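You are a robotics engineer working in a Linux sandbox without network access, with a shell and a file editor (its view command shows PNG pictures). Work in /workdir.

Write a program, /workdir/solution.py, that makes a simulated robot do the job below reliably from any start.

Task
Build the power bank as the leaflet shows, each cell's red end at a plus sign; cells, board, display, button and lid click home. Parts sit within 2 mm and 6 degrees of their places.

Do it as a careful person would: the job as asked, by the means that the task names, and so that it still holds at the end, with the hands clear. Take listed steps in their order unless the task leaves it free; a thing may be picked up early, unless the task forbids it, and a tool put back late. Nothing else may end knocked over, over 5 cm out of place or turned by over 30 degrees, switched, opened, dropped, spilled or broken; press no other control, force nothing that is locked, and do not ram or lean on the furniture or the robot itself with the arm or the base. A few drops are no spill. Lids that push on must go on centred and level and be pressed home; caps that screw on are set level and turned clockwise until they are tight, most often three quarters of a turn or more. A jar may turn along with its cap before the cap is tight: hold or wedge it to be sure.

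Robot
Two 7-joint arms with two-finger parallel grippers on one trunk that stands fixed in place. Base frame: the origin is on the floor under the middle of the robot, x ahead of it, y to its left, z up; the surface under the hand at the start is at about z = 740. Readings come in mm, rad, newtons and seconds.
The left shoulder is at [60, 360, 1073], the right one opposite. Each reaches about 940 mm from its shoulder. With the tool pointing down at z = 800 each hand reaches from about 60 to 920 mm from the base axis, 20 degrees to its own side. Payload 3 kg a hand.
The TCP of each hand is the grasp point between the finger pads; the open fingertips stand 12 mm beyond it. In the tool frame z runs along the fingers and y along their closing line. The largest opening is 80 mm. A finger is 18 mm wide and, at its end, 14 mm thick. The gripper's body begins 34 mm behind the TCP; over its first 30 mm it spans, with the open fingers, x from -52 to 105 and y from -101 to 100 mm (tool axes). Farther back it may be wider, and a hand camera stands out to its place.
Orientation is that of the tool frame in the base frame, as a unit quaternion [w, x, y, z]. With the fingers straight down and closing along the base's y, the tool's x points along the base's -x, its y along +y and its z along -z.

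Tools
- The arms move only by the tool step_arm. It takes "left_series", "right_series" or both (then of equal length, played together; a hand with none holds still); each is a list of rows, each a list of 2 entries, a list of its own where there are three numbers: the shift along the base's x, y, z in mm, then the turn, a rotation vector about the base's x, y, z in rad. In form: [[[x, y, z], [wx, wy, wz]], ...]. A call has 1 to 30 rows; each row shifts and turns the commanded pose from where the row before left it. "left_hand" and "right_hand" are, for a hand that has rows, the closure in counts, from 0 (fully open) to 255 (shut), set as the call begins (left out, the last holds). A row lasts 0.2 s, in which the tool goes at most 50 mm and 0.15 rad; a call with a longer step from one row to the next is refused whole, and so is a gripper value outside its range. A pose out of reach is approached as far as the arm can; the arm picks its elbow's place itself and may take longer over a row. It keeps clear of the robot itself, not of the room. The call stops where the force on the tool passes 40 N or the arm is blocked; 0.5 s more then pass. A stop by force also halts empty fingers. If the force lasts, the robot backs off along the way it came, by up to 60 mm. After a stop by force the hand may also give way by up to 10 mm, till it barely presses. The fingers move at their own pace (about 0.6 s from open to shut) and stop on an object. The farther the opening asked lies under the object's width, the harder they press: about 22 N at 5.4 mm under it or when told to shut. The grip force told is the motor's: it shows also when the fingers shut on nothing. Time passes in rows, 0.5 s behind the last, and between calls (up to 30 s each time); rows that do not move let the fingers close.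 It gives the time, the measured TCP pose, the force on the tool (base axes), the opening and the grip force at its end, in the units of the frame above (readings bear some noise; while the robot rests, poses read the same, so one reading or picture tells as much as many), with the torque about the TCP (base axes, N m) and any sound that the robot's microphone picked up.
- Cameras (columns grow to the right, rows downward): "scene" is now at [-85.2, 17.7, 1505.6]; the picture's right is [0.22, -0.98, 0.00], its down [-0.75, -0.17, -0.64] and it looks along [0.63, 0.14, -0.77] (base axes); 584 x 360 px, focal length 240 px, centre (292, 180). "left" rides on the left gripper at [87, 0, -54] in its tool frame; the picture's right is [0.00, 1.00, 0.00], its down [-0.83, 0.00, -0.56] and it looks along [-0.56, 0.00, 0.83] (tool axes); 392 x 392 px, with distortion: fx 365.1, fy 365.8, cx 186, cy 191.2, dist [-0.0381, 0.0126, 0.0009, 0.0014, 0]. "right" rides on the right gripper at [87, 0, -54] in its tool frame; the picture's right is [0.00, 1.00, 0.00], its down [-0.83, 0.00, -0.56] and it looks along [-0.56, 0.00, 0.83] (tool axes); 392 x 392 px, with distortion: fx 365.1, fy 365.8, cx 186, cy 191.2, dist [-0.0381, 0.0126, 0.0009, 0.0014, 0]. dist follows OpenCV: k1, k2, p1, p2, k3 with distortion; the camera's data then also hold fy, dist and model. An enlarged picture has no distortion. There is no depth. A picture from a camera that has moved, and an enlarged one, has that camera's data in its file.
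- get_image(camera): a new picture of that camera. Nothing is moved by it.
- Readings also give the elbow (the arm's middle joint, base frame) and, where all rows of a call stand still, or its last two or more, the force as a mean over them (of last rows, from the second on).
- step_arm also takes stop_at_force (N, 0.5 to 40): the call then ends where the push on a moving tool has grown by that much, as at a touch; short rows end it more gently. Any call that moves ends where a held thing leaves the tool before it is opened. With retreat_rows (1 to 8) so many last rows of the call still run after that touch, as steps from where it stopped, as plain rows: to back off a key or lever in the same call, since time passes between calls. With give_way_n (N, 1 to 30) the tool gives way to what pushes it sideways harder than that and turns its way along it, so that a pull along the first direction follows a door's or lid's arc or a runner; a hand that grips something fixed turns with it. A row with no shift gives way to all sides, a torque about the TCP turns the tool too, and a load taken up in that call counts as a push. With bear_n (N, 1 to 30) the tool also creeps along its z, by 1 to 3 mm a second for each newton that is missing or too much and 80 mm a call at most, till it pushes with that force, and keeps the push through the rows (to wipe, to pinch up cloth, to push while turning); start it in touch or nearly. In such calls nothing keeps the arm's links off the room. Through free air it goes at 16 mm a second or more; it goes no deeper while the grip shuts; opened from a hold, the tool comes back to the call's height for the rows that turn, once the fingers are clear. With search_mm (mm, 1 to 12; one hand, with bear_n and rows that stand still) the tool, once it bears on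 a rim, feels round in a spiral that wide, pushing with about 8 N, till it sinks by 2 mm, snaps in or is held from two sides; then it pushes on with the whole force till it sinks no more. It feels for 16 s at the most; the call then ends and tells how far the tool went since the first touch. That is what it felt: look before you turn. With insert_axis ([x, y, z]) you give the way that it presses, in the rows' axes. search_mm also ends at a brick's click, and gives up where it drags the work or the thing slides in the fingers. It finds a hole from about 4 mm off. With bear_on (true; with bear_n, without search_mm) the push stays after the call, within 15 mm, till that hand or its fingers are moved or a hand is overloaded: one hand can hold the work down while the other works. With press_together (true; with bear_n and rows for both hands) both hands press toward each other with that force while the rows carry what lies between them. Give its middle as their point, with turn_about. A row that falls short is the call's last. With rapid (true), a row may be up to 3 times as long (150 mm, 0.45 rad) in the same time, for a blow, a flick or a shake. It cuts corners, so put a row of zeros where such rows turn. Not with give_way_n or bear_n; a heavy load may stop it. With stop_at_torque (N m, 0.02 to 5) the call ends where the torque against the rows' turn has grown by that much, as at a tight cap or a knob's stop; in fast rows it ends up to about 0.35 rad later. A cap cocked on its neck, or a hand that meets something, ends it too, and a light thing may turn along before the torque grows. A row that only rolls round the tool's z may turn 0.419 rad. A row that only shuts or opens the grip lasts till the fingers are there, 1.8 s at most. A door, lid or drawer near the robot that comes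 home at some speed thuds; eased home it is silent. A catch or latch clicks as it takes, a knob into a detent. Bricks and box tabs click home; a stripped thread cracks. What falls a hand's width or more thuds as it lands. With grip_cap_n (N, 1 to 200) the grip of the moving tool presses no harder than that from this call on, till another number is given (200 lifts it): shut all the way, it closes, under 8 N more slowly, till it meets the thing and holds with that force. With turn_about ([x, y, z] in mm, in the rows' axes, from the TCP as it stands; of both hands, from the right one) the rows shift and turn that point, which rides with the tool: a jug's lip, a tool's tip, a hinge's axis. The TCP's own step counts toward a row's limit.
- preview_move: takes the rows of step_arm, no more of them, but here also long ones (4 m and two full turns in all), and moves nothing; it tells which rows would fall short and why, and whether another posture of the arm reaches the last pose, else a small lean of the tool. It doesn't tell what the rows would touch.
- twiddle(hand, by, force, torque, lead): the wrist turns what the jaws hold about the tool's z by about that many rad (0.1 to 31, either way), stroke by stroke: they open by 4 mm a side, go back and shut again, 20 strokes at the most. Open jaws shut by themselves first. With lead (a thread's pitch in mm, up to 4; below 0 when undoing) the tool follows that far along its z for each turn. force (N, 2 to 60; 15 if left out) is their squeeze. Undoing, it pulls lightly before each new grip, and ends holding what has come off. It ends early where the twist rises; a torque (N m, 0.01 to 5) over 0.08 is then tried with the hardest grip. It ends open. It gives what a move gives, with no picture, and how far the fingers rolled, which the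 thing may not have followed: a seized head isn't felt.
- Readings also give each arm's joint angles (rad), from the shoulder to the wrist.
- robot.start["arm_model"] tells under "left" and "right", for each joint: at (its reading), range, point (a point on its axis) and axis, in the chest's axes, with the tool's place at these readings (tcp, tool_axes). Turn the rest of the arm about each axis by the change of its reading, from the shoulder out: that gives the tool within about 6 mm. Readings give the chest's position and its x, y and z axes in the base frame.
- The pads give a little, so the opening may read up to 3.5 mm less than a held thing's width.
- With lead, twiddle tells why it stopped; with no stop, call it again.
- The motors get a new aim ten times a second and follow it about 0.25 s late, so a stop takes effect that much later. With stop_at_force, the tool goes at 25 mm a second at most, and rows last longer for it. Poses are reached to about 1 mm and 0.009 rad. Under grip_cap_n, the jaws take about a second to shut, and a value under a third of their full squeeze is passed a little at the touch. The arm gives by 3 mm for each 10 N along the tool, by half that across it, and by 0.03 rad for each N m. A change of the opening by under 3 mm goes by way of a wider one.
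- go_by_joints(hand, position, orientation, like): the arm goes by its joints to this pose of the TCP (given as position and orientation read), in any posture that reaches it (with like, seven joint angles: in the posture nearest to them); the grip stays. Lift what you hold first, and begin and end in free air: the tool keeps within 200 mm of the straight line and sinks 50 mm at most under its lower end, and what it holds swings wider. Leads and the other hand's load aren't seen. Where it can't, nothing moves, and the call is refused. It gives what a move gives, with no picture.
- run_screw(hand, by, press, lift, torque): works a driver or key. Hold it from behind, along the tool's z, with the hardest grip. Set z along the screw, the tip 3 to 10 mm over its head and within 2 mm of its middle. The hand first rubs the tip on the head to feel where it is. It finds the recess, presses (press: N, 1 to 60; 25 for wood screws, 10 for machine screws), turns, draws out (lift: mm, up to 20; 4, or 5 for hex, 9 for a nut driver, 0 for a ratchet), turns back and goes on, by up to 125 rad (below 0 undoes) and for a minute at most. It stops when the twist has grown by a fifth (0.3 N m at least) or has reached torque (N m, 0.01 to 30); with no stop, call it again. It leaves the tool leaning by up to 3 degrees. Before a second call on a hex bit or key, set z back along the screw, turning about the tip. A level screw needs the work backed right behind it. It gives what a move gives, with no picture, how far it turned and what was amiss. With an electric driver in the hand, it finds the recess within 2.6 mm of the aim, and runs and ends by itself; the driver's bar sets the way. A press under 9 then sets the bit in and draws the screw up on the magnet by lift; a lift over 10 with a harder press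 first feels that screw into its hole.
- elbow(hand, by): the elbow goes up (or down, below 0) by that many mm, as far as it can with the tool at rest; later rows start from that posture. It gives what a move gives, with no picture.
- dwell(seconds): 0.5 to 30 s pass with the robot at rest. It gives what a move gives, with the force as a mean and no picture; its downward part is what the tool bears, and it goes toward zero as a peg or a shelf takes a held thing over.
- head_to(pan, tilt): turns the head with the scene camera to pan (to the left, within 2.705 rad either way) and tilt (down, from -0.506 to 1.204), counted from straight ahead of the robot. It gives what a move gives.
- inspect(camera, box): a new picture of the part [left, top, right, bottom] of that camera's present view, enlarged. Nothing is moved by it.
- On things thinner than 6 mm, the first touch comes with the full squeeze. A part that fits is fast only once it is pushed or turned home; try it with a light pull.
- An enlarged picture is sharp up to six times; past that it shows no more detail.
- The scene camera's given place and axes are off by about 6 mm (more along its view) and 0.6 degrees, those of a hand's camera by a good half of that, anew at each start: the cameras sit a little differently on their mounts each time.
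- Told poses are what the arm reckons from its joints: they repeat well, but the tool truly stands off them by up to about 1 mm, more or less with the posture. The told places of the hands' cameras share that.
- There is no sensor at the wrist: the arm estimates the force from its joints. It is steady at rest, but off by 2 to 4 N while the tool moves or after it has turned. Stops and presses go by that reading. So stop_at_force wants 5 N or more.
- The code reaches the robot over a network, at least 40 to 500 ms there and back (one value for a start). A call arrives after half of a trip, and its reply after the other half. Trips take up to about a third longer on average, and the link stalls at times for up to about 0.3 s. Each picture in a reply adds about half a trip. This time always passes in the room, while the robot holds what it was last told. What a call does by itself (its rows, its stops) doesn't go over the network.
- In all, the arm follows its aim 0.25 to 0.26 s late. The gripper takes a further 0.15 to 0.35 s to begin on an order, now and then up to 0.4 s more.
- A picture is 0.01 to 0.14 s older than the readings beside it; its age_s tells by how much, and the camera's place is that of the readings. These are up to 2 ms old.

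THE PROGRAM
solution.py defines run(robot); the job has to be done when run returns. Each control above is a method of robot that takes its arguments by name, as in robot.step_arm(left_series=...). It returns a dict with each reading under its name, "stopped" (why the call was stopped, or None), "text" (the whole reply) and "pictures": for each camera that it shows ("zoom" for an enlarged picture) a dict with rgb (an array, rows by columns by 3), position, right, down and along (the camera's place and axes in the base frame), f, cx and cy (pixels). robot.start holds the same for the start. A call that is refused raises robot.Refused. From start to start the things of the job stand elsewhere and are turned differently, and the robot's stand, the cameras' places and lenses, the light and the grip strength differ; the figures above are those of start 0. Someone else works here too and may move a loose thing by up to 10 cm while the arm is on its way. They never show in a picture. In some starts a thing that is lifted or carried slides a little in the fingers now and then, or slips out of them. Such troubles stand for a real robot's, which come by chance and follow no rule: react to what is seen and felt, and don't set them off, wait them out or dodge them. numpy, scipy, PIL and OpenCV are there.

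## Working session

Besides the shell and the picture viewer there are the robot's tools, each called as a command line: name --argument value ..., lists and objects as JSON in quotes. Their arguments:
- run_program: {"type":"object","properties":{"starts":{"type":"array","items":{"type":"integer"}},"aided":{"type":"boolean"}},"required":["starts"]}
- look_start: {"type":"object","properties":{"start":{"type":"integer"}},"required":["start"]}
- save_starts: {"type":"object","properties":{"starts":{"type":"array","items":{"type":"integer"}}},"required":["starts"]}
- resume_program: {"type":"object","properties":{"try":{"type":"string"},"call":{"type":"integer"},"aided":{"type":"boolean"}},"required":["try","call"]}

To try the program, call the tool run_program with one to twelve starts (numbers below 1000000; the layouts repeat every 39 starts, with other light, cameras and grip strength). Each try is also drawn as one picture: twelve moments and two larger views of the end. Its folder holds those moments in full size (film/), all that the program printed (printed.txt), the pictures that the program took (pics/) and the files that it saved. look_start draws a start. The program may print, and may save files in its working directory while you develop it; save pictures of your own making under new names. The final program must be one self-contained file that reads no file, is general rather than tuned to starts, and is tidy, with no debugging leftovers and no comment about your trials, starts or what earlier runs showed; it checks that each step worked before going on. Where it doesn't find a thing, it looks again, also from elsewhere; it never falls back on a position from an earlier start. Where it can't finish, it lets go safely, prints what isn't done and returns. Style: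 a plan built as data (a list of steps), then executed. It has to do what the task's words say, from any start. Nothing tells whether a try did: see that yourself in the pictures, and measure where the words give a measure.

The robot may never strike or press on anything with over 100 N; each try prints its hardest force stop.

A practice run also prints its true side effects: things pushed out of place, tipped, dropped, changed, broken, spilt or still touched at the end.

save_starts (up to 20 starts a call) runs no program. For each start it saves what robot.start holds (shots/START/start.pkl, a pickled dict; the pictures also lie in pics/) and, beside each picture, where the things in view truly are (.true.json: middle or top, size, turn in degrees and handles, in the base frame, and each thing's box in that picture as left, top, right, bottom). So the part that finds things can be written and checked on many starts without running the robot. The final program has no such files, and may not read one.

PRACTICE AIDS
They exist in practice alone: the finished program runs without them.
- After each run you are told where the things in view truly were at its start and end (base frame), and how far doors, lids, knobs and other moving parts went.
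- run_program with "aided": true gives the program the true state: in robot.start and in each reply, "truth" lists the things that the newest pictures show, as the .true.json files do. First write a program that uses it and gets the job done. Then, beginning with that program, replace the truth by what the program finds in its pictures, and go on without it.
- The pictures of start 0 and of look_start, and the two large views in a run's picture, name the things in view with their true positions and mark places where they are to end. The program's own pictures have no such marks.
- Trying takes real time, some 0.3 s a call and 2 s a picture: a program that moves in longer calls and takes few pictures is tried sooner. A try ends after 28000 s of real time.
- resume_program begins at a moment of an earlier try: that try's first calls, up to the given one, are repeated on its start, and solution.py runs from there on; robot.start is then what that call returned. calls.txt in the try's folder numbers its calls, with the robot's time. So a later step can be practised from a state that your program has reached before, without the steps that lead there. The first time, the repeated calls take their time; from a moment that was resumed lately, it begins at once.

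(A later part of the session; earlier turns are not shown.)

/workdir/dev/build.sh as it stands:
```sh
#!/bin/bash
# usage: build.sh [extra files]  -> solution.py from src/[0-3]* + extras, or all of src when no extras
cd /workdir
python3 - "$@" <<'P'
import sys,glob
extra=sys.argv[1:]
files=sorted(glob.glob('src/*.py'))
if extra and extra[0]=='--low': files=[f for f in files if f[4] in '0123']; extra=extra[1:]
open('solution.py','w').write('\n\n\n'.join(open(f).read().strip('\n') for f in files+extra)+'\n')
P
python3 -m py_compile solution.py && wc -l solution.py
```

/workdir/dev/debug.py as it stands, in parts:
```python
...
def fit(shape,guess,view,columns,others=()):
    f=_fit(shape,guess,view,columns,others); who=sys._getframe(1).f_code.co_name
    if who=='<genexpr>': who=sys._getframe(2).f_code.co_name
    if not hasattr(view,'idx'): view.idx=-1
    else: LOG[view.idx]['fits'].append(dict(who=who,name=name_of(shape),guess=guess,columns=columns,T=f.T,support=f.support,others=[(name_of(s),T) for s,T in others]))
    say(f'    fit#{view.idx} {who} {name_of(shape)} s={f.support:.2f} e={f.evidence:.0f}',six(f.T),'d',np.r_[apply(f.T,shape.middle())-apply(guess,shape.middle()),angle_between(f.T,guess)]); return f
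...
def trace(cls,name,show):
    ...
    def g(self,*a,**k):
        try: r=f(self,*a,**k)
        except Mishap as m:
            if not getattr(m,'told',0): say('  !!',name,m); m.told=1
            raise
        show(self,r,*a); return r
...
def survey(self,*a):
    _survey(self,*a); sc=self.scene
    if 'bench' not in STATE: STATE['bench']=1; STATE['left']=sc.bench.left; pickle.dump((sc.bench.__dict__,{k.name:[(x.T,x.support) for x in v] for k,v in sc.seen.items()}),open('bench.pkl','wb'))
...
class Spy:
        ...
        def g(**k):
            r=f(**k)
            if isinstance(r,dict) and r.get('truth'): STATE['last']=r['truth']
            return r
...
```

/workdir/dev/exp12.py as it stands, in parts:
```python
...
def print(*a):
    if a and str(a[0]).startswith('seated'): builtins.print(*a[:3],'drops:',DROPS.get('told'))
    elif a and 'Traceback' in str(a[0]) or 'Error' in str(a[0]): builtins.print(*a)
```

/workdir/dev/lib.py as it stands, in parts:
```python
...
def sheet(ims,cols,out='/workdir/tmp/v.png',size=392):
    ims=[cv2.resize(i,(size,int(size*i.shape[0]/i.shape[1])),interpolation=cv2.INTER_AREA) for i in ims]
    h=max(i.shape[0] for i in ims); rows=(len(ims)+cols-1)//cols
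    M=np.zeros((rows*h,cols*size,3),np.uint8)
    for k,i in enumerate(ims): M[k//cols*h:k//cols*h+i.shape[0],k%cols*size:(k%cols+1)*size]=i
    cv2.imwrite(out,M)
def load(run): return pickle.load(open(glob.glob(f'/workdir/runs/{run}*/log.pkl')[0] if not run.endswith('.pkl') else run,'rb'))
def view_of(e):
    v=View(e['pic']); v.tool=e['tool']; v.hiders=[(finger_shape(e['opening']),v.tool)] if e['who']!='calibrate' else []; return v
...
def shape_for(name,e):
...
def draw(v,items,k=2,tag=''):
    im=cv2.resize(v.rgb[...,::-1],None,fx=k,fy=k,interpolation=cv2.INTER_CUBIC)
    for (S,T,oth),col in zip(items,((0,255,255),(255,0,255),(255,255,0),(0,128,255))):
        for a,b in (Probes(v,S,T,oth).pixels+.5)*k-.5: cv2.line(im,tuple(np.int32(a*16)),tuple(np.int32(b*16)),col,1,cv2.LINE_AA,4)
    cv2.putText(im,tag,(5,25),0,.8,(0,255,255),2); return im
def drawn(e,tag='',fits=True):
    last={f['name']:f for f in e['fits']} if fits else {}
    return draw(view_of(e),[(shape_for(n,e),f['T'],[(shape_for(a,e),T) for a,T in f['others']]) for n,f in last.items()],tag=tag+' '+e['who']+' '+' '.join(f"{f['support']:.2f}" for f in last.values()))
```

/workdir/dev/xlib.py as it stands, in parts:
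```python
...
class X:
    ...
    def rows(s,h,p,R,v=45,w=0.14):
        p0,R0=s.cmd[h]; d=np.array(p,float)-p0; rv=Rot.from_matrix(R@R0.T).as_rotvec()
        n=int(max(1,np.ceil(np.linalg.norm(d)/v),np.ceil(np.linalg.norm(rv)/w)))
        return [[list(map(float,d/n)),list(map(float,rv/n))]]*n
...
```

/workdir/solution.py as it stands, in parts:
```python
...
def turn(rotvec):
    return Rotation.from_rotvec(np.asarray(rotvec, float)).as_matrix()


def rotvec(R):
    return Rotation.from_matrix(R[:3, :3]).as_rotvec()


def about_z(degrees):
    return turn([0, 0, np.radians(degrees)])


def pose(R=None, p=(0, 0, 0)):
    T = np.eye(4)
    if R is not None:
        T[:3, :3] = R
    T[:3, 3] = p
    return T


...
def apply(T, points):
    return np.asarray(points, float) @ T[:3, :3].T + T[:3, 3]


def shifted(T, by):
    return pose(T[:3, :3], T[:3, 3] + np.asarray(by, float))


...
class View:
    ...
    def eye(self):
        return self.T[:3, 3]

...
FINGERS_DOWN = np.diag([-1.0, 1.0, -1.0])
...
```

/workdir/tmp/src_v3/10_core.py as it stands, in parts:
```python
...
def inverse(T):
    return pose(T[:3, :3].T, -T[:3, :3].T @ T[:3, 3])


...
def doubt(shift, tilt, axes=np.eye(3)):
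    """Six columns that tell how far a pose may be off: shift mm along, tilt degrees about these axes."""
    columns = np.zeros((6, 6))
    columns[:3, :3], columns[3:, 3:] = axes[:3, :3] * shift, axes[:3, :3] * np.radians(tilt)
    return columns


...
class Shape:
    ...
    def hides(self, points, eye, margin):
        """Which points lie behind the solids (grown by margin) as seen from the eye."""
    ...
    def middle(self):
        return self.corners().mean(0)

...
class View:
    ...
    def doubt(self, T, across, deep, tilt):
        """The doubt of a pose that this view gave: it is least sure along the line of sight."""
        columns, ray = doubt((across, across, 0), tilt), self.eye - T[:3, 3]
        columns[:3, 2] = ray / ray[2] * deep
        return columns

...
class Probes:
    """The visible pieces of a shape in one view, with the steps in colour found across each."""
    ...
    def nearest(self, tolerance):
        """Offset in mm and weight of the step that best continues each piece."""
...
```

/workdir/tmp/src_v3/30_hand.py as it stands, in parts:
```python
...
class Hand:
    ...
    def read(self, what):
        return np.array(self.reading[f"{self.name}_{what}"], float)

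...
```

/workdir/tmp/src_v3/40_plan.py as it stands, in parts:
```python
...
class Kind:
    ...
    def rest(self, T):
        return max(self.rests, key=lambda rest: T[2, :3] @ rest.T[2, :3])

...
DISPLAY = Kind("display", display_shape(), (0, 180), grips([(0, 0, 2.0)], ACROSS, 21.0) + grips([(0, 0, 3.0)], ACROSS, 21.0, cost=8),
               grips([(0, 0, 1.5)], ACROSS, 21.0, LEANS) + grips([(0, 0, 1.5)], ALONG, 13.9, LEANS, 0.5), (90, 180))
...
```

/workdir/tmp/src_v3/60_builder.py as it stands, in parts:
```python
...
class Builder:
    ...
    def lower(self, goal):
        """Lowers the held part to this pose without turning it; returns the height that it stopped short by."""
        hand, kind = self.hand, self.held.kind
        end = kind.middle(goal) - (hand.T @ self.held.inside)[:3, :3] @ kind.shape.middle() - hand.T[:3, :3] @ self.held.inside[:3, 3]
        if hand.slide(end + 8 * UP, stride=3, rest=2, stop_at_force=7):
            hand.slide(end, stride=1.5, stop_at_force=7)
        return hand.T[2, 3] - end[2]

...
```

```bash
cd /workdir; python - <<'E'
import re,sys
sys.path.insert(0,'dev')
from lib import *
ims=[]
for s in (18,26,4,28,37,38):
    L=load(f'046_start{s}')
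    T=open(f'runs/046_start{s}/trace.txt').read()
    for m in re.finditer(r'DROP (.*?) \[.*pic (\d+)',T):
        title=m.group(1); n=len(re.findall('===== '+title,T)); ts=[int(x) for x in re.findall('===== '+title+r' t=(\d+)',T)]
        ims.append(drawn(L[int(m.group(2))],f'{s} {title} #{m.group(2)} tries {n}',False))
sheet(ims,4,size=380)
E
```

```text
(no output)
```

View /workdir/tmp/v.png

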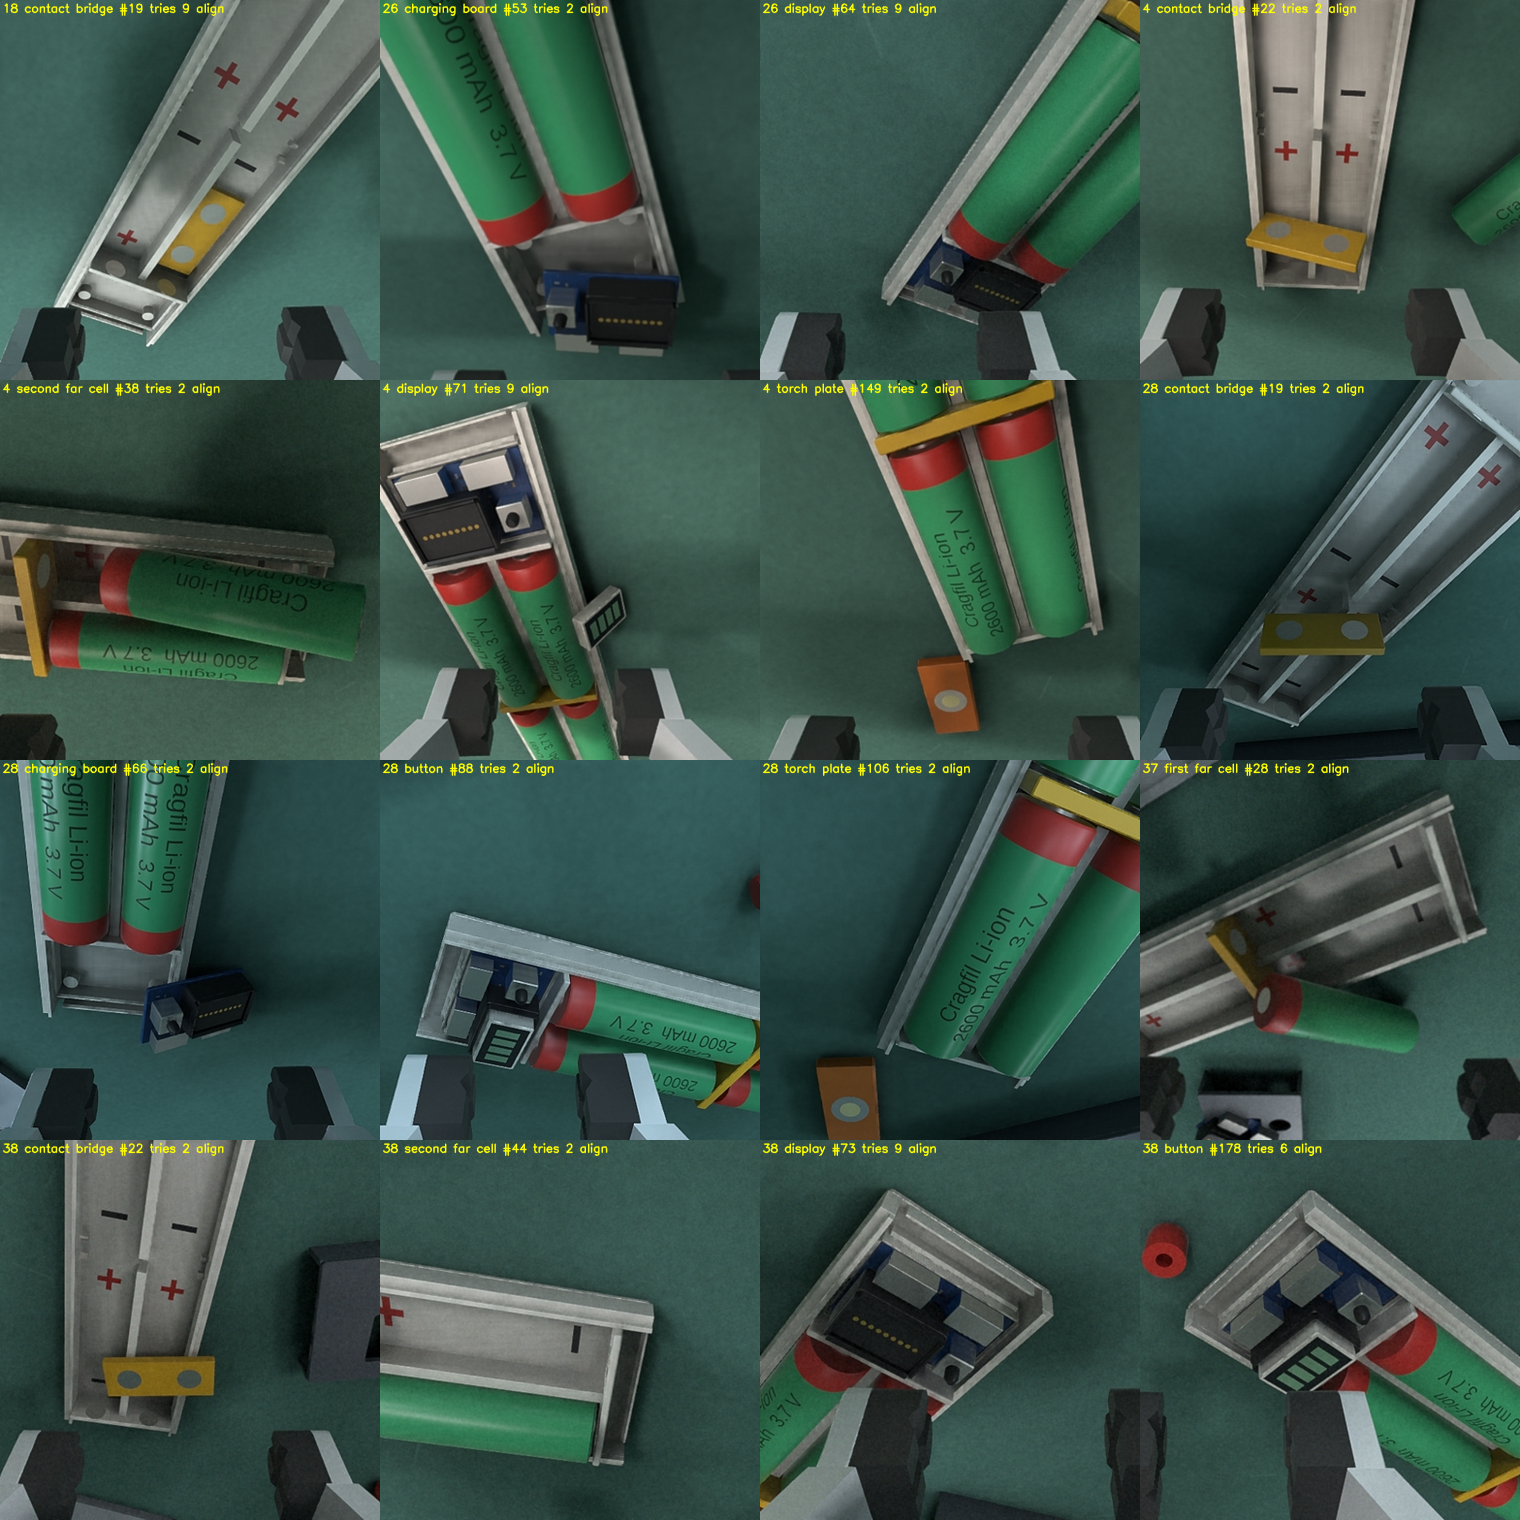

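```bash
cd /workdir; cat > dev/tq.sh <<'E'
#!/bin/bash
# tq.sh RUN from to: trace between two regexes with confirms, without fits
sed -n "/$2/,/$3/p" /workdir/runs/$1/trace.txt | grep -v "fit#\|release at\|force on the tool changed\|inhand\|aligned\|calib" | grep -v "play.*()$" | sed 's/survey.*\(display:[^ ]*\).*/survey \1/' | uniq -c | cut -c6-${4:-150}
E
chmod +x dev/tq.sh; dev/tq.sh 046_start4 "DROP display" "===== button"; echo; dev/tq.sh 046_start38 "DROP display" "===== torch"
```

```text
 1 DROP display [20.48 -13.50] -14.83 pic 71
 1   !! set_in DROP
 1 ===== display t=504
 1   confirm display None
 1   confirm display (0.65 rest 0 [631.0 -26.72 743.4] [-16.26 -5.82 -61.47])
 1   !! pick the display is not where it was
 1 ===== display t=513
 1   confirm display (0.75 rest 90 [570.5 -61.79 753.6] [-13.16 -6.60 117.6])
 1   !! pick the display is not where it was
 1 ===== display t=533
 1   confirm display (0.77 rest 90 [558.1 -51.87 779.9] [2.79 1.77 -150.4])
 1   !! pick the display is not where it was
 1 ===== display t=552
 1   survey display:0.97@652/-35,0.87@687/-23
 3   confirm display None
 1   confirm display (0.71 rest 90 [571.5 -63.27 754.7] [-2.23 0.06 119.3])
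 1   !! pick the display is not where it was
 1 ===== display t=620
 1   confirm display None
 1   confirm display (0.73 rest 90 [581.2 -98.32 760.0] [15.69 7.94 38.79])
 1   !! pick the display is not where it was
 1 ===== display t=637
 1   confirm display (0.67 rest 90 [587.6 -83.66 746.9] [0.00 0.00 -150.4])
 1   !! pick the fingers met something on their way to the display
 1 ===== display t=667
 1   confirm display (0.77 rest 90 [621.9 -22.58 746.9] [0.00 0.00 -144.3])
 1   !! pick the fingers met something on their way to the display
 1 ===== display t=687
 1   survey display:0.97@654/-34,0.93@689/-15
 1   confirm display (0.76 rest 0 [623.4 -17.39 750.6] [-13.06 0.51 29.24])
 1   picked display left cost 3.16 w 13.00 twist 17.86
 1   lowered [0.35 -0.57 3.36 -0.01 -0.11 -0.01]
 1   shifted display 3.16 ([610.0 22.00 740.0] rest 0 leans (33.06 20.00))
 4   confirm display None
 1   confirm display (0.85 rest 0 [610.9 20.35 743.1] [-0.19 0.26 -149.9])
 1   picked display right cost 0.04 w 19.90 twist -49.61
 1   lowered [-0.09 0.45 0.59 0.09 0.02 0.02]
 1   offset (0.27 0.32 0.27 0.80) set()
 1       play t=831 [599.1 -75.95 773.5] aim [599.0 -75.99 773.2] F [-0.60 -1.80 0.40] w 0.00  (heard: snap)
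 1   pressed 0 {'snap'}
 1   offset (0.45 -0.37 0.50 0.80) {'snap'}
 1 ===== button t=834

 1 DROP display [88.00 -17.64] 40.18 pic 73
 1   !! set_in DROP
 1 ===== display t=668
 1   confirm display (0.80 rest 90 [719.1 -40.52 746.9] [0.00 0.00 -75.11])
 1   !! pick the display is not where it was
 1 ===== display t=684
 1   confirm display None
 1   confirm display (0.99 rest 180 [733.9 -89.33 742.5] [0.00 0.00 -109.8])
 1   picked display right cost 9.02 w 12.80 twist -86.83
 1   lowered [-0.37 0.32 -0.30 0.39 0.07 0.31]
 1   shifted display 9.02 ([558.0 -146.0 745.0] rest 180 leans (0.00 0.00))
 2   confirm display None
 1   confirm display (0.99 rest 180 [558.8 -145.0 742.5] [0.00 0.00 14.63])
 1   picked display right cost 4.61 w 20.00 twist -53.41
 1   lowered [-0.82 0.86 -0.17 -0.11 -0.01 0.10]
 1   shifted display 4.61 ([556.4 -145.6 747.5] rest 90 leans (50.00 32.03))
 1   confirm display (0.76 rest 90 [719.3 -40.60 746.9] [0.00 0.00 -76.76])
 1   !! pick the fingers met something on their way to the display
 1 ===== display t=794
 1   confirm display (0.75 rest 90 [717.4 -38.85 746.9] [0.00 0.00 105.6])
 1   !! pick the fingers met something on their way to the display
 1 ===== display t=818
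 1   survey display:0.96@599/-311,0.90@558/-145
 1   confirm display (0.75 rest 180 [648.1 110.5 745.8] [-3.70 13.90 12.23])
 1   !! pick the fingers met something on their way to the display
 1 ===== display t=902
 2   confirm display None
 1   confirm display (0.80 rest 90 [727.2 -37.44 746.9] [0.00 0.00 16.43])
 1   !! pick the fingers met something on their way to the display
 1 ===== display t=935
 8   confirm display None
 1   survey display:0.97@609/-310,0.87@561/-143
 1   confirm display (0.80 rest 180 [725.1 -40.41 742.5] [0.00 0.00 -74.99])
 1   !! pick the fingers met something on their way to the display
 1 ===== display t=1048
 1   confirm display (0.80 rest 180 [725.6 -40.25 742.5] [0.00 -0.00 104.7])
 1   !! pick the display is not where it was
 1 ===== display t=1068
 1   survey display:0.98@608/-309,0.91@653/66
 6   confirm display None
 1   confirm display (0.76 rest 90 [557.2 -144.3 746.9] [0.00 0.00 15.63])
 1   picked display right cost 4.05 w 20.00 twist -53.36
 1   lowered [0.40 -0.03 0.64 -0.09 0.10 0.03]
 1   shifted display 4.05 ([556.1 -144.6 743.2] rest 0 leans (40.00 21.97))
 1   confirm display (0.84 rest 0 [556.1 -145.1 742.5] [0.00 0.00 15.77])
 1   picked display right cost 0.03 w 20.00 twist -53.09
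 1   lowered [0.21 -0.71 0.42 -0.07 0.07 -0.20]
 1   offset (0.35 1.36 0.42 0.80) set()
 1       play t=1239 [711.0 -26.55 772.1] aim [710.6 -26.31 772.4] F [0.50 -0.40 -0.70] w 0.00  (heard: snap)
 1   pressed 0 {'snap'}
 1   offset (0.29 0.10 0.54 0.81) {'snap'}
 1 ===== button t=1242
 1   confirm button (0.95 rest 0 [598.1 -253.8 755.1] [-0.01 -0.02 -81.46])
 1   picked button right cost 0.01 w 8.80 twist 12.36
 1 DROP button [88.00 9.23] -20.20 pic 178
 1   !! set_in DROP
 1 ===== button t=1285
 1   confirm button (0.93 rest 180 [725.2 -66.82 744.9] [0.00 0.00 -76.17])
 1   picked button right cost 9.33 w 9.60 twist 35.06
 1   lowered [0.53 0.58 -0.40 -0.14 -0.17 0.24]
 1   shifted button 9.33 ([516.0 106.0 749.7] rest 180 leans (0.00 0.00))
 1   confirm button (0.87 rest 180 [516.5 109.0 744.9] [0.00 0.00 72.78])
 1   picked button right cost 7.91 w 9.60 twist -17.82
 1   lowered [-0.37 0.05 -1.30 0.06 0.11 0.04]
 1   shifted button 7.91 ([390.0 22.00 749.7] rest 180 leans (0.00 0.00))
 1   confirm button (0.96 rest 180 [390.2 22.50 744.9] [0.00 0.00 118.7])
 1       play t=1405 [408.0 54.14 825.3] aim [387.6 27.26 785.4] F [-4.80 0.20 1.00] w 23.60  (left hand out of reach, approached as far as the a
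 1   !! travel the left hand falls short
 1 ===== button t=1405
 1       play t=1410 [377.9 42.94 851.6] aim [345.2 20.45 880.0] F [-6.10 -1.00 -0.70] w 79.60  (left hand out of reach, approached as far as the
 1   !! travel the left hand falls short
 1 ===== button t=1415
 1   confirm button (0.81 rest 180 [390.0 24.84 744.9] [0.00 0.00 -148.0])
 1       play t=1445 [404.3 -7.71 823.8] aim [385.4 21.96 785.4] F [1.00 -1.30 1.30] w 23.20  (right hand out of reach, approached as far as the 
 1   !! travel the right hand falls short
 1 ===== button t=1445
 1   survey case:0.53@680/33 lid:0.94@547/-6,0.35@563/249 port plate:0.63@739/-195,0.52@720/-201 torch plate:0.75@751/-236,0.45@726/-242 button:0
 1   confirm button (0.93 rest 180 [390.0 22.61 744.9] [0.00 0.00 118.9])
 1   picked button left cost 10.04 w 9.20 twist 29.37
 1   lowered [0.44 0.18 -0.98 -0.17 0.25 0.23]
 1   shifted button 10.04 ([446.0 36.00 749.7] rest 180 leans (28.00 28.00))
 1   confirm button (0.88 rest 180 [446.4 36.18 744.9] [0.00 0.00 -114.4])
 1       play t=1591 [459.8 -0.79 823.7] aim [443.7 30.35 784.9] F [-0.50 -0.70 1.90] w 22.80  (right hand out of reach, approached as far as the
 1   !! travel the right hand falls short
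 1 ===== button t=1591
 1   confirm button (0.96 rest 180 [446.1 34.45 744.9] [0.00 0.00 172.5])
 1   picked button left cost 5.31 w 9.20 twist -102.10
 1   lowered [-0.74 0.16 -1.04 -0.26 0.06 0.01]
 1   shifted button 5.31 ([450.7 33.84 747.8] rest 90 leans (50.00 22.75))
 1   confirm button (0.93 rest 90 [450.5 35.13 745.2] [0.00 0.00 173.9])
 1       play t=1682 [444.4 35.04 754.8] aim [444.4 35.04 754.8] F [-1.30 0.10 -0.60] w 22.80 stopped in row 9 (left hand): the force on the tool
 1   picked button left cost 5.32 w 9.60 twist -100.77
 1   lowered [-0.48 0.56 -0.26 -0.16 0.02 -0.28]
 1   shifted button 5.32 ([452.0 34.97 741.7] rest 0 leans (50.00 21.25))
 1   confirm button (0.97 rest 0 [453.9 33.38 745.5] [0.03 -0.02 -60.90])
 1   picked button right cost 0.01 w 9.20 twist -0.89
 1   lowered [0.06 0.24 -0.32 -0.09 -0.37 0.27]
 1   offset (0.57 1.84 1.23 0.74) set()
 1       play t=1783 [692.5 -30.69 775.9] aim [692.3 -31.06 772.1] F [0.50 -2.30 7.00] w 0.00  (heard: snap, pop)
 1   pressed 0 {'snap', 'pop'}
 1   offset (0.68 0.52 0.48 0.67) {'snap', 'pop'}
 1   pressed 12 {'snap'}
 1   refastened
 1 ===== torch plate t=1803
```

```bash
cd /workdir; dev/tq.sh 046_start26 "DROP display" "===== button" | head -30; echo; dev/tq.sh 046_start37 "===== contact" "===== first near" 140 | head -90; grep -h "out of reach" runs/046_start38/trace.txt | head -2 | cut -c1-400
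```

```text
 1 DROP display [69.40 -23.71] 28.14 pic 64
 1   !! set_in DROP
 1 ===== display t=426
 2   confirm display None
 1   confirm display (0.99 rest 180 [682.2 -3.08 742.5] [0.00 0.00 -142.2])
 1   picked display left cost 9.18 w 12.80 twist 22.68
 1   lowered [-0.35 -0.19 -0.40 -0.15 -0.05 -0.03]
 1   shifted display 9.18 ([474.0 106.0 745.0] rest 180 leans (0.00 0.00))
 2   confirm display None
 1   confirm display (0.41 rest 90 [483.8 20.12 746.9] [0.00 0.00 14.74])
 1   !! pick the display is not where it was
 1 ===== display t=493
 1   confirm display (0.99 rest 180 [472.3 104.2 742.5] [0.00 0.00 -149.8])
 1       play t=519 [480.7 60.37 828.9] aim [465.3 100.1 784.8] F [0.10 -0.10 -1.80] w 34.00  (right hand out of reach, approached as far as the 
 1   !! travel the right hand falls short
 1 ===== display t=519
 1   confirm display None
 1   confirm display (0.99 rest 180 [472.2 103.8 742.5] [0.00 0.00 -150.3])
 1   picked display left cost 9.27 w 12.80 twist 16.68
 1   lowered [-0.07 0.08 -0.30 0.08 -0.06 0.11]
 1   shifted display 9.27 ([488.0 -34.00 745.0] rest 180 leans (0.00 0.00))
 1   confirm display (0.94 rest 180 [486.8 -34.30 742.5] [0.00 0.00 15.43])
 1   picked display right cost 8.82 w 12.80 twist 22.79
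 1   lowered [0.13 0.23 -0.70 0.00 0.12 -0.12]
 1   shifted display 8.82 ([586.0 -76.00 745.0] rest 180 leans (0.00 0.00))
 1   confirm display (0.99 rest 90 [464.6 39.47 760.0] [1.16 32.08 -164.1])
 1   !! pick the display is not where it was
 1 ===== display t=641
 1   survey display:0.99@472/30,0.99@584/-77
 3   confirm display None

 1 ===== contact bridge t=0
 1   survey display:0.82@717/-286
 1   confirm case (0.91 rest 0 [704.2 -47.20 747.6] [-0.40 0.08 179.6])
 1   picked case right cost 0.77 w 47.60 twist -71.36
 1   lowered [-0.39 0.06 0.52 0.16 0.03 -0.14]
 1   shifted case 0.77 ([582.0 92.00 740.0] rest 0 leans (0.41 0.00))
 1   confirm case (0.87 rest 0 [583.9 92.30 747.6] [-0.39 0.04 -179.8])
 1   case at [583.9 92.35 740.4 -0.39 0.04 -179.8]
 1   confirm contact bridge (0.86 rest 0 [768.5 -207.6 752.5] [0.07 -0.15 -86.98])
 1   picked contact bridge right cost 0.11 w 39.60 twist 35.61
 1   lowered [0.23 0.36 0.38 -0.34 -0.09 0.18]
 1   offset (0.24 0.05 0.49 0.80) set()
 1 ===== first far cell t=161
 1   confirm cell (0.95 rest 0 [674.2 11.53 749.5] [-0.00 0.17 -171.8])
 1   picked cell left cost 0.01 w 64.00 twist -6.90
 1 DROP first far cell [-33.62 19.34] -26.14 pic 28
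 1   !! set_in DROP
 1 ===== first far cell t=209
 1   confirm cell (0.95 rest 0 [664.8 306.2 749.7] [-0.00 -0.01 176.9])
 1   picked cell left cost 0.01 w 64.00 twist -42.65
 1   lowered [-0.29 -0.18 18.19 0.09 0.01 0.38]
 1   lowered [-0.67 0.06 0.24 0.13 0.05 -0.24]
 1   offset (0.40 6.78 1.04 0.74) set()
 1   pressed 14 {'snap'}
 1   offset (0.54 -0.44 0.81 0.84) {'snap'}
 1 ===== second far cell t=271
 1   confirm cell (0.90 rest 0 [586.4 274.6 751.3] [-0.00 -0.47 -87.92])
 1   picked cell left cost 0.03 w 64.00 twist 54.85
 1   !! align the case is not where it was
 1   lowered [0.63 -0.50 0.71 0.21 0.20 0.14]
 1 ===== second far cell t=314
 1   confirm case (0.42 rest 0 [582.9 67.84 747.4] [-0.72 -0.02 177.3])
 1   picked case right cost 0.80 w 47.80 twist -85.11
 1   lowered [0.05 0.14 17.99 -0.10 -0.06 -0.41]
 1   shifted case 0.80 ([638.0 -48.00 740.0] rest 0 leans (0.72 0.00))
 1   confirm case None
 1   survey display:0.78@719/-285
 1   survey display:0.80@717/-287,0.45@695/14
 1   !! locate no case is to be seen
 1 ===== second far cell t=490
 1   survey display:0.82@718/-284
 1   confirm case None
 1   survey display:0.82@716/-287,0.77@699/-286
 1   !! locate no case is to be seen
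 1 ===== second far cell t=616
 1   survey display:0.84@718/-285,0.79@702/-285
 1   confirm case None
 1   survey display:0.82@716/-288,0.42@691/15
 1   !! locate no case is to be seen
 1 ===== second far cell t=745
 1   survey display:0.82@718/-286,0.41@689/12
 1   confirm case None
 1   survey display:0.81@717/-285,0.32@638/-46
 1   survey display:0.81@716/-287,0.44@692/14
 1   !! locate no case is to be seen
 1 ===== second far cell t=931
 1   survey display:0.78@718/-285,0.31@635/-50
 1   survey display:0.81@715/-287,0.77@700/-286
 1   !! locate no case is to be seen
 1 ===== second far cell t=1056
 1   survey display:0.84@718/-285,0.68@704/-288
 1   confirm case None
 1   survey display:0.84@716/-287,0.42@691/14
 1   !! locate no case is to be seen
 1 ===== second far cell t=1182
 1   survey display:0.83@718/-285
 1   survey display:0.79@716/-287,0.41@697/16
 1   !! locate no case is to be seen
 1 ===== second far cell t=1299
 1   survey display:0.77@717/-286,0.41@689/14
 1   survey display:0.82@718/-285,0.75@700/-286
 1   confirm case None
 1   survey display:0.83@716/-287,0.43@689/12
 1   !! locate no case is to be seen
      play t=1405 [408.0 54.14 825.3] aim [387.6 27.26 785.4] F [-4.80 0.20 1.00] w 23.60  (left hand out of reach, approached as far as the arm can: row 9 (row 9: joint 1, 6, 7 at i)
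      play t=1410 [377.9 42.94 851.6] aim [345.2 20.45 880.0] F [-6.10 -1.00 -0.70] w 79.60  (left hand out of reach, approached as far as the arm can: row 1 (row 1: joint 1, 6 at its )
```

```bash
cd /workdir; python - <<'E'
import pickle,numpy as np
s=pickle.load(open('shots/0/start.pkl','rb'))
for h in ('left','right'):
    m=s['arm_model'][h]
    for j in m['joints'] if 'joints' in m else []: print(h,{k:np.round(v,2).tolist() for k,v in j.items()})
    if h=='left': print({k:v for k,v in m.items() if k!='joints'})
E=np.load('runs/046_start38/elbow.npy'); np.set_printoptions(suppress=True,precision=2,linewidth=150)
print(E[(E[:,1]>1385)&(E[:,1]<1450)&((E[:,1]<1412)|(E[:,1]>1432))])
E
```

```text
{'at': [0.02758, -0.12427, 0.05393, 2.35393, 0.00576, 0.91368, 0.07767], 'range': [[-2.86234, 2.86234], [-1.72788, 1.72788], [-2.86234, 2.86234], [0.10472, 3.03687], [-2.86234, 2.86234], [-0.57596, 3.12414], [-3.64774, 2.07694]], 'point': [[60.0, 360.0, 0.0], [60.0, 360.0, 0.0], [20.8, 361.1, 313.6], [102.4, 354.4, 323.8], [455.5, 326.8, 153.8], [455.5, 326.8, 153.8], [543.0, 320.3, 46.7]], 'axis': [[0.0, 0.0, -1.0], [0.0276, 0.9996, 0.0], [0.1239, -0.0034, -0.9923], [0.081, 0.9967, 0.0067], [-0.7883, 0.06, 0.6124], [0.0775, 0.997, 0.0022], [0.0017, -0.0023, 1.0]], 'slides': [False, False, False, False, False, False, False], 'tcp': [542.8, 320.5, -53.3], 'tool_axes': [[-1.0, 0.0, 0.0017], [0.0, 1.0, 0.0023], [-0.0017, 0.0023, -1.0]]}
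[[  -1.   1389.8   640.02 -370.11 1219.57  161.9  -352.2  1383.2    -0.59]
 [   1.   1404.9   408.02   54.14  825.32  295.2   362.1  1300.1    -2.24]
 [   1.   1410.5   377.92   42.94  851.62  299.    348.9  1296.1    -1.85]
 [   1.   1432.7   640.29  369.67 1219.77  162.2   354.   1383.     -0.45]
 [  -1.   1445.    404.32   -7.71  823.77  130.   -147.9  1311.1    -0.59]]
```

```bash
cd /workdir; dev/build.sh >/dev/null; cat > tmp/ik.py <<'E'
import pickle,numpy as np,sys
sys.path.insert(0,'.')
from solution import *
from scipy.optimize import least_squares
np.set_printoptions(suppress=True,precision=2,linewidth=150)
s=pickle.load(open('shots/0/start.pkl','rb'))
def fk(h,q):
    m=s['arm_model'][h]; T=np.eye(4); el=None
    for k,(a,p,ax) in enumerate(zip(m['at'],m['point'],m['axis'])):
        R=turn(np.array(ax)*(q[k]-a)); T=T@pose(R,np.array(p)-R@p)
        if k==2: el=apply(T,m['point'][3])+[0,0,1073]
        if k==3: wr=apply(T,m['point'][4])+[0,0,1073]
    return shifted(T@pose(np.array(m['tool_axes']).T,m['tcp']),[0,0,1073]),el,wr
def ik(h,G,j3=0):
    m=s['arm_model'][h]; sh=np.array([60,360*(1 if h=='left' else -1)]); best=None
    b=np.arctan2(*(G[:2,3]-sh)[::-1])
    for j7 in (-2,0,2):
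        f=lambda x:(lambda T:np.r_[T[:3,3]-G[:3,3],100*rotvec(T[:3,:3]@G[:3,:3].T)])(fk(h,np.insert(x,2,j3))[0])
        r=least_squares(f,[-b-j3*.5,.3,2.2,0,.6,j7])
        if best is None or r.cost<best.cost-1e-3: best=r
    q=np.insert(best.x,2,j3); return best.cost,q,fk(h,q)[1],fk(h,q)[2]
if __name__=='__main__':
    print(s['arm_model']['right']['range'])
    for h,p,yaw in (('right',(465,100,785),-149.8),('right',(385,22,785),-148),('right',(444,30,785),-114.4),('left',(388,27,785),118.7),('left',(444,35,785),172.5),('right',(558,-145,785),14.6+180)):
        G=pose(about_z(yaw)@FINGERS_DOWN@turn([0,np.radians(50),0]),p)
        print(h,p,G[:3,2],*ik(h,G))
E
python tmp/ik.py
```

```text
[[-2.86234, 2.86234], [-1.72788, 1.72788], [-2.86234, 2.86234], [0.10472, 3.03687], [-2.86234, 2.86234], [-0.57596, 3.12414], [-3.64774, 2.07694]]
right (465, 100, 785) [ 0.66  0.39 -0.64] 1.8181630882465273e-25 [ 0.91 -3.48  0.    4.97 -0.39  0.85 -2.62] [  76.18 -339.14  747.47] [307.28 -42.07 859.52]
right (385, 22, 785) [ 0.65  0.41 -0.64] 2.9681741882492916e-24 [-1.99 -1.27  0.    4.73 -2.33 -0.63 -3.44] [ 173.94 -106.32 1244.27] [190.88 -68.57 853.75]
right (444, 30, 785) [ 0.32  0.7  -0.64] 6.072221799411771e-26 [ 0.59  0.79  0.    2.39 -0.54 -0.9  -3.16] [ 295.14 -203.75 1237.19] [ 353.28 -165.09  850.75]
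left (388, 27, 785) [ 0.37 -0.67 -0.64] 6.619408110768286e-26 [ 0.61  0.77  0.    2.63 -0.39 -1.1  -3.27] [ 288.45  200.78 1243.69] [275.24 209.95 851.16]
left (444, 35, 785) [ 0.76 -0.1  -0.64] 4.22566923074228e-26 [ 0.79  0.44  0.    2.4  -2.26  0.65 -0.31] [ 207.28  212.03 1324.17] [343.71  74.89 982.23]
right (558, -145, 785) [ 0.74  0.19 -0.64] 1.3739049533885511e-25 [ 0.5   0.78  0.    2.45  0.23 -0.95 -3.12] [ 306.17 -225.44 1240.21] [ 350.34 -201.27  850.75]
```

```bash
cd /workdir; cat > tmp/ik2.py <<'E'
from ik import *
def q_at(span,lean,z,q0):
    G=pose(FINGERS_DOWN@turn([0,-np.radians(lean),0]),(60+span,360,z))
    f=lambda x:(lambda T:np.r_[T[:3,3]-G[:3,3],100*rotvec(T[:3,:3]@G[:3,:3].T)])(fk('left',[x[0],x[1],0,x[2],x[3],x[4],x[5]])[0])
    r=least_squares(f,q0); return r.x,r.cost
for z in (755,800):
  for lean in (-50,-28,0,10,20,28,35,40,50):
    ok=[]; q=np.array([0,.6,1.8,0,.6-np.radians(lean),0])
    for span in range(880,150,-10):
        x,c=q_at(span,lean,z,q)
        if c<1e-3:
            q=x
            if x[4]>-0.55 and .12<x[2]<3.0 and x[1]<1.7: ok.append(span)
    o=np.sin(np.radians(lean)); print(z,lean,min(ok),max(ok),'model',round(300+210*o),round(795+min(o*140,o*255)))
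E
cd tmp; sed -i "s#'shots/#'/workdir/shots/#; s#insert(0,'.')#insert(0,'/workdir')#" ik.py; python ik2.py
```

```text
755 -50 160 600 model 139 600
755 -28 190 690 model 201 675
755 0 160 790 model 300 795
755 10 160 830 model 336 819
755 20 380 850 model 372 843
755 28 490 870 model 399 861
755 35 570 880 model 420 875
755 40 630 880 model 435 885
755 50 740 880 model 461 902
800 -50 160 610 model 139 600
800 -28 200 690 model 201 675
800 0 310 800 model 300 795
800 10 340 830 model 336 819
800 20 350 860 model 372 843
800 28 440 880 model 399 861
800 35 540 880 model 420 875
800 40 600 880 model 435 885
800 50 720 880 model 461 902
```

```bash
cd /workdir; cat dev/lib.py dev/offline.py
```

```text
import sys,pickle,glob
src='\n'.join(open(f).read() for f in sorted(glob.glob('/workdir/src/*.py')))
exec(src)
np.set_printoptions(precision=2,suppress=True,linewidth=200)
def sheet(ims,cols,out='/workdir/tmp/v.png',size=392):
    ims=[cv2.resize(i,(size,int(size*i.shape[0]/i.shape[1])),interpolation=cv2.INTER_AREA) for i in ims]
    h=max(i.shape[0] for i in ims); rows=(len(ims)+cols-1)//cols
    M=np.zeros((rows*h,cols*size,3),np.uint8)
    for k,i in enumerate(ims): M[k//cols*h:k//cols*h+i.shape[0],k%cols*size:(k%cols+1)*size]=i
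    cv2.imwrite(out,M)
def load(run): return pickle.load(open(glob.glob(f'/workdir/runs/{run}*/log.pkl')[0] if not run.endswith('.pkl') else run,'rb'))
def view_of(e):
    v=View(e['pic']); v.tool=e['tool']; v.hiders=[(finger_shape(e['opening']),v.tool)] if e['who']!='calibrate' else []; return v
_A={}
def shape_for(name,e):
    if name=='fingers': return finger_shape(e['opening'])
    if name!='case': return [k for k in KINDS if k.name==name][0].shape
    n=e['seated']
    if n not in _A:
        A=CASE.shape
        for st in PLAN[:n]: A=A.with_part(st.kind.shape,pose(p=st.home))
        _A[n]=A
    return _A[n]
def six(T):
    R=about_z(-yaw_of(T))@T[:3,:3]; return np.r_[T[:3,3],np.degrees(rotvec(R))[:2],yaw_of(T)]
def err6(T): return np.r_[T[:3,3],np.degrees(rotvec(T))]
def draw(v,items,k=2,tag=''):
    im=cv2.resize(v.rgb[...,::-1],None,fx=k,fy=k,interpolation=cv2.INTER_CUBIC)
    for (S,T,oth),col in zip(items,((0,255,255),(255,0,255),(255,255,0),(0,128,255))):
        for a,b in (Probes(v,S,T,oth).pixels+.5)*k-.5: cv2.line(im,tuple(np.int32(a*16)),tuple(np.int32(b*16)),col,1,cv2.LINE_AA,4)
    cv2.putText(im,tag,(5,25),0,.8,(0,255,255),2); return im
def drawn(e,tag='',fits=True):
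    last={f['name']:f for f in e['fits']} if fits else {}
    return draw(view_of(e),[(shape_for(n,e),f['T'],[(shape_for(a,e),T) for a,T in f['others']]) for n,f in last.items()],tag=tag+' '+e['who']+' '+' '.join(f"{f['support']:.2f}" for f in last.values()))
import sys,time; sys.path.insert(0,'/workdir/dev')
from lib import *
class R:
    start=dict(pictures=dict(left={},right={}),**{f'{n}_{k}':v for n in('left','right') for k,v in dict(orientation=[0,0,1,0],position=[500,0,1000]).items()})
def scene_of(run):
    d,seen=pickle.load(open(f'/workdir/runs/{run}/bench.pkl','rb'))
    hands=[Hand(R,n,set()) for n in('right','left')]; sc=Scene(hands)
    sc.bench=Bench.__new__(Bench); sc.bench.__dict__=d
    sc.seen={k:[Fit(T,s) for T,s in seen[k.name]] for k in KINDS}
    return sc
def desc(c,P):
    if c.hand is None: return 'none'
    h,l=heading_and_lean(P@c.grip.G); return f'{c.cost:.1f} {c.hand.name} w{c.grip.width:.0f} open{c.opening:.0f} head{h:.0f} lean{np.degrees(np.linalg.norm(l)):.0f}'+(f' goal {six(c.goal@inverse(np.eye(4)))[:3]}' if c.goal is not None else '')
```

```bash
cd /workdir; cat > tmp/fp.py <<'E'
import sys; sys.path.insert(0,'/workdir/dev')
from lib import *
ims=[]; rows=[]
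for run in ('046_start4','046_start26','046_start38'):
    L=load(run)
    for i,e in enumerate(L):
        fs=[f for f in e['fits'] if f['name']=='display']
        if e['who']=='confirm' and len(fs)>6:
            f=max(fs[1::2],key=lambda f:f['support']); t=[t for t in e['truth'] if 'display' in t['name']]
            d=np.linalg.norm(DISPLAY.middle(f['T'])-t[0]['centre']) if t else 99
            rows.append((run[4:],i,d,f['support'])); 
            if f['support']>0.45: ims.append((d<12,draw(view_of(e),[(DISPLAY.shape,f['T'],[])],tag=f"{run[9:]} #{i} d{d:.0f} s{f['support']:.2f} r{DISPLAY.rest(f['T']).degrees}")))
print(len(rows),len(ims)); print('true',[round(r[3],2) for r in rows if r[2]<12]); print('false',sorted(round(r[3],2) for r in rows if r[2]>=12)[::-1][:30])
tr=[i for t,i in ims if t]; fa=[i for t,i in ims if not t]
sheet(tr[:10]+fa[::max(1,len(fa)//14)][:14],6,size=255)
E
python tmp/fp.py
```

```text
97 37
true [0.64, 0.57, 0.85, 0.86, 0.78, 0.9, 0.91, 0.85, 0.88, 0.88, 0.82, 0.82, 0.7, 0.85]
false [0.82, 0.79, 0.74, 0.73, 0.72, 0.69, 0.69, 0.67, 0.62, 0.61, 0.6, 0.58, 0.54, 0.54, 0.53, 0.53, 0.52, 0.49, 0.49, 0.47, 0.47, 0.47, 0.45, 0.41, 0.4, 0.39, 0.39, 0.39, 0.38, 0.35]
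```

View /workdir/tmp/v.png

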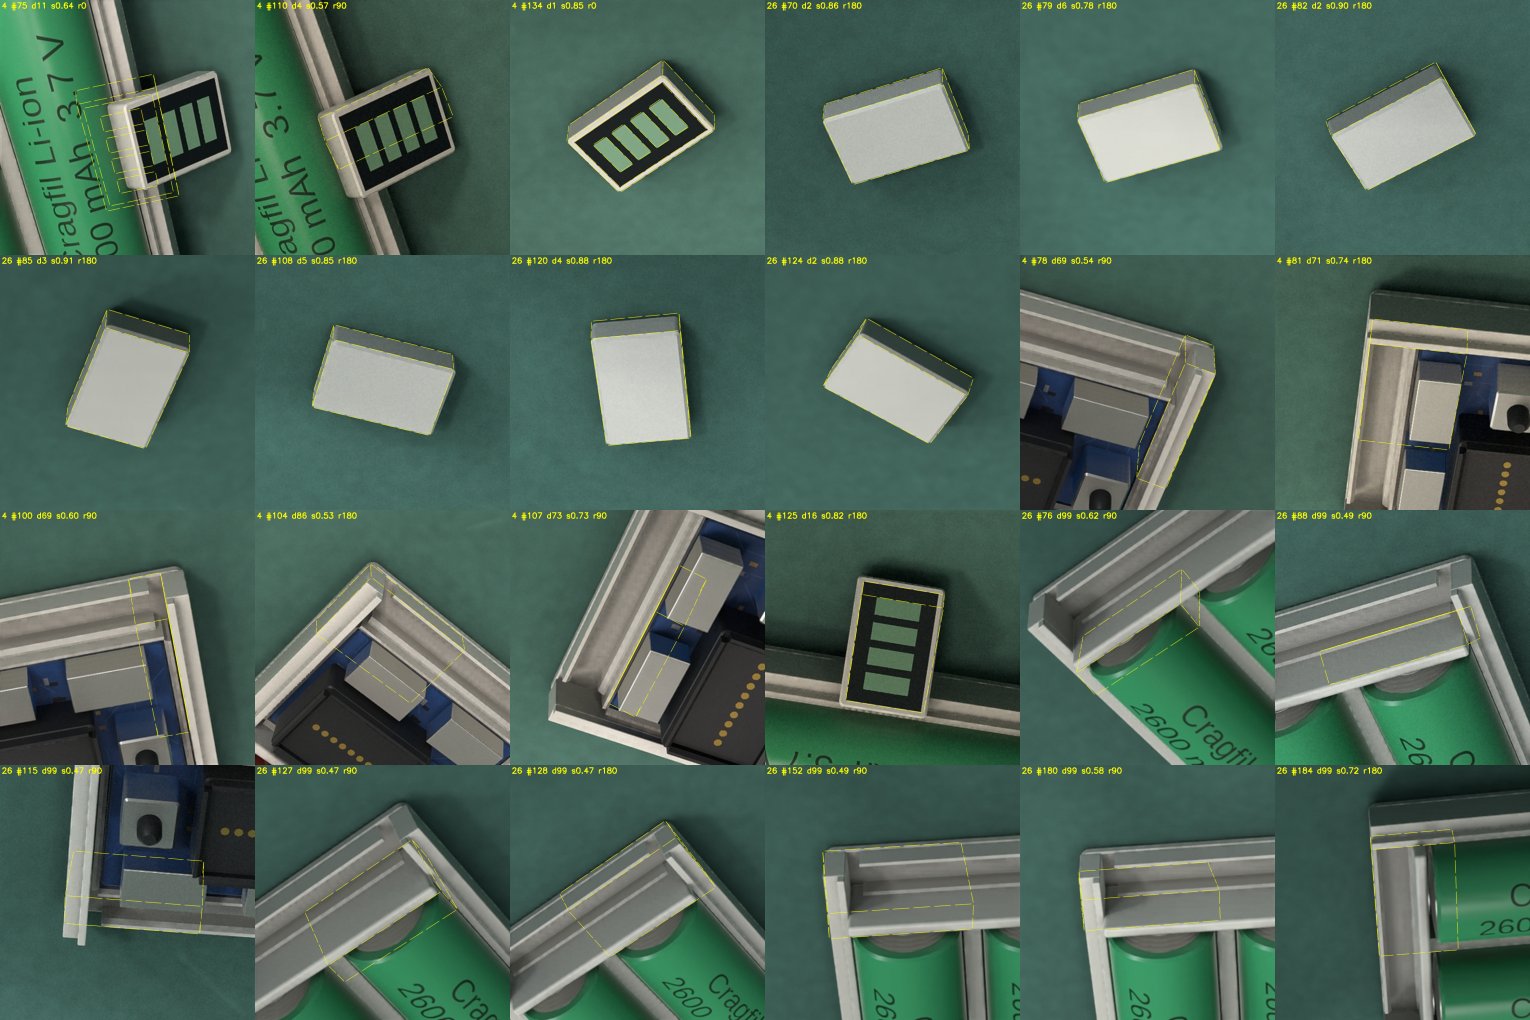

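```bash
cd /workdir; cat > tmp/fp2.py <<'E'
import sys,time; sys.path.insert(0,'/workdir/dev')
from lib import *
def through(view,A,case,kind,T):
    case=fit(A,case,view,doubt((1.5,1.5,1.2),(0.1,0.1,0.9))).T
    probes=Probes(view,A,case)
    if len(probes.points)==0: return 0,0
    eye=apply(inverse(T),view.eye); ray=probes.points+(probes.points-view.eye)
    behind=kind.shape.hides(apply(inverse(T),ray),eye,0.4)
    w=probes.nearest(0.25)[1][behind]; l=(np.linalg.norm(probes.pixels[:,1]-probes.pixels[:,0],axis=1)/probes.scale)[behind]
    return (w-0.4)@l, l.sum()
for run in ('046_start4','046_start26','046_start38','040_start102'):
    L=load(run); case=None
    for i,e in enumerate(L):
        for f in e['fits']:
            if f['name']=='case' and f['who']=='see_case' and f['support']>.4: case=f['T']
        fs=[f for f in e['fits'] if f['name']=='display']
        if e['who']=='confirm' and len(fs)>6:
            f=max(fs[1::2],key=lambda f:f['support']); t=[t for t in e['truth'] or [] if 'display' in t['name']]
            d=np.linalg.norm(DISPLAY.middle(f['T'])-t[0]['centre']) if t else 99
            if f['support']>0.45:
                v=view_of(e); A=shape_for('case',e); g=fit(DISPLAY.shape,f['T'],v,doubt(.1,.1)); g2=fit(DISPLAY.shape,f['T'],v,doubt(.1,.1),[(A,case)])
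                th=through(v,A,case,DISPLAY,f['T'])
                if th[1]>0 or d>17: print(run[4:],i,'TRUE' if d<17 else '    ','s %.2f e %.0f | unhidden s %.2f e %.0f | case e %.0f of %.0f'%(g2.support,g2.evidence,g.support,g.evidence,*th))
E
python tmp/fp2.py
```

```text
start4 75 TRUE s 0.64 e 16 | unhidden s 0.16 e -18 | case e 17 of 89
start4 78      s 0.54 e 24 | unhidden s 0.54 e 21 | case e 36 of 72
start4 81      s 0.74 e 27 | unhidden s 0.74 e 27 | case e 55 of 133
start4 100      s 0.61 e 35 | unhidden s 0.60 e 61 | case e 26 of 66
start4 104      s 0.54 e 14 | unhidden s 0.54 e 14 | case e 33 of 105
start4 107      s 0.73 e 21 | unhidden s 0.52 e 62 | case e 31 of 70
start4 110 TRUE s 0.59 e 10 | unhidden s 0.57 e 14 | case e 8 of 45
start4 125 TRUE s 0.80 e 23 | unhidden s 0.82 e 38 | case e -0 of 29
start26 76      s 0.62 e 5 | unhidden s 0.30 e -4 | case e 28 of 68
start26 88      s 0.48 e 56 | unhidden s 0.48 e 56 | case e 16 of 38
start26 115      s 0.46 e 4 | unhidden s 0.27 e -5 | case e 42 of 100
start26 127      s 0.47 e 15 | unhidden s 0.47 e 17 | case e 39 of 91
start26 128      s 0.47 e 25 | unhidden s 0.47 e 25 | case e 40 of 82
start26 152      s 0.50 e 15 | unhidden s 0.50 e 15 | case e 37 of 79
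start26 180      s 0.58 e 19 | unhidden s 0.58 e 19 | case e 16 of 38
start26 184      s 0.72 e 26 | unhidden s 0.66 e 24 | case e 47 of 114
start26 188      s 0.62 e 17 | unhidden s 0.54 e 15 | case e 33 of 78
start26 203      s 0.54 e 27 | unhidden s 0.54 e 27 | case e 17 of 37
start38 76      s 0.52 e 25 | unhidden s 0.36 e 39 | case e 34 of 67
start38 89      s 0.45 e 4 | unhidden s 0.36 e 2 | case e 30 of 82
start38 92      s 0.69 e 11 | unhidden s 0.37 e 12 | case e 35 of 92
start38 107      s 0.53 e 18 | unhidden s 0.32 e 9 | case e 38 of 92
start38 113      s 0.79 e 11 | unhidden s 0.27 e -19 | case e 31 of 102
start38 140      s 0.68 e 6 | unhidden s 0.24 e -10 | case e 35 of 95
start38 143      s 0.69 e 8 | unhidden s 0.31 e -7 | case e 28 of 102
start102 64      s 0.66 e 25 | unhidden s 0.66 e 25 | case e 29 of 70
start102 67      s 0.84 e 86 | unhidden s 0.84 e 86 | case e 0 of 0
```

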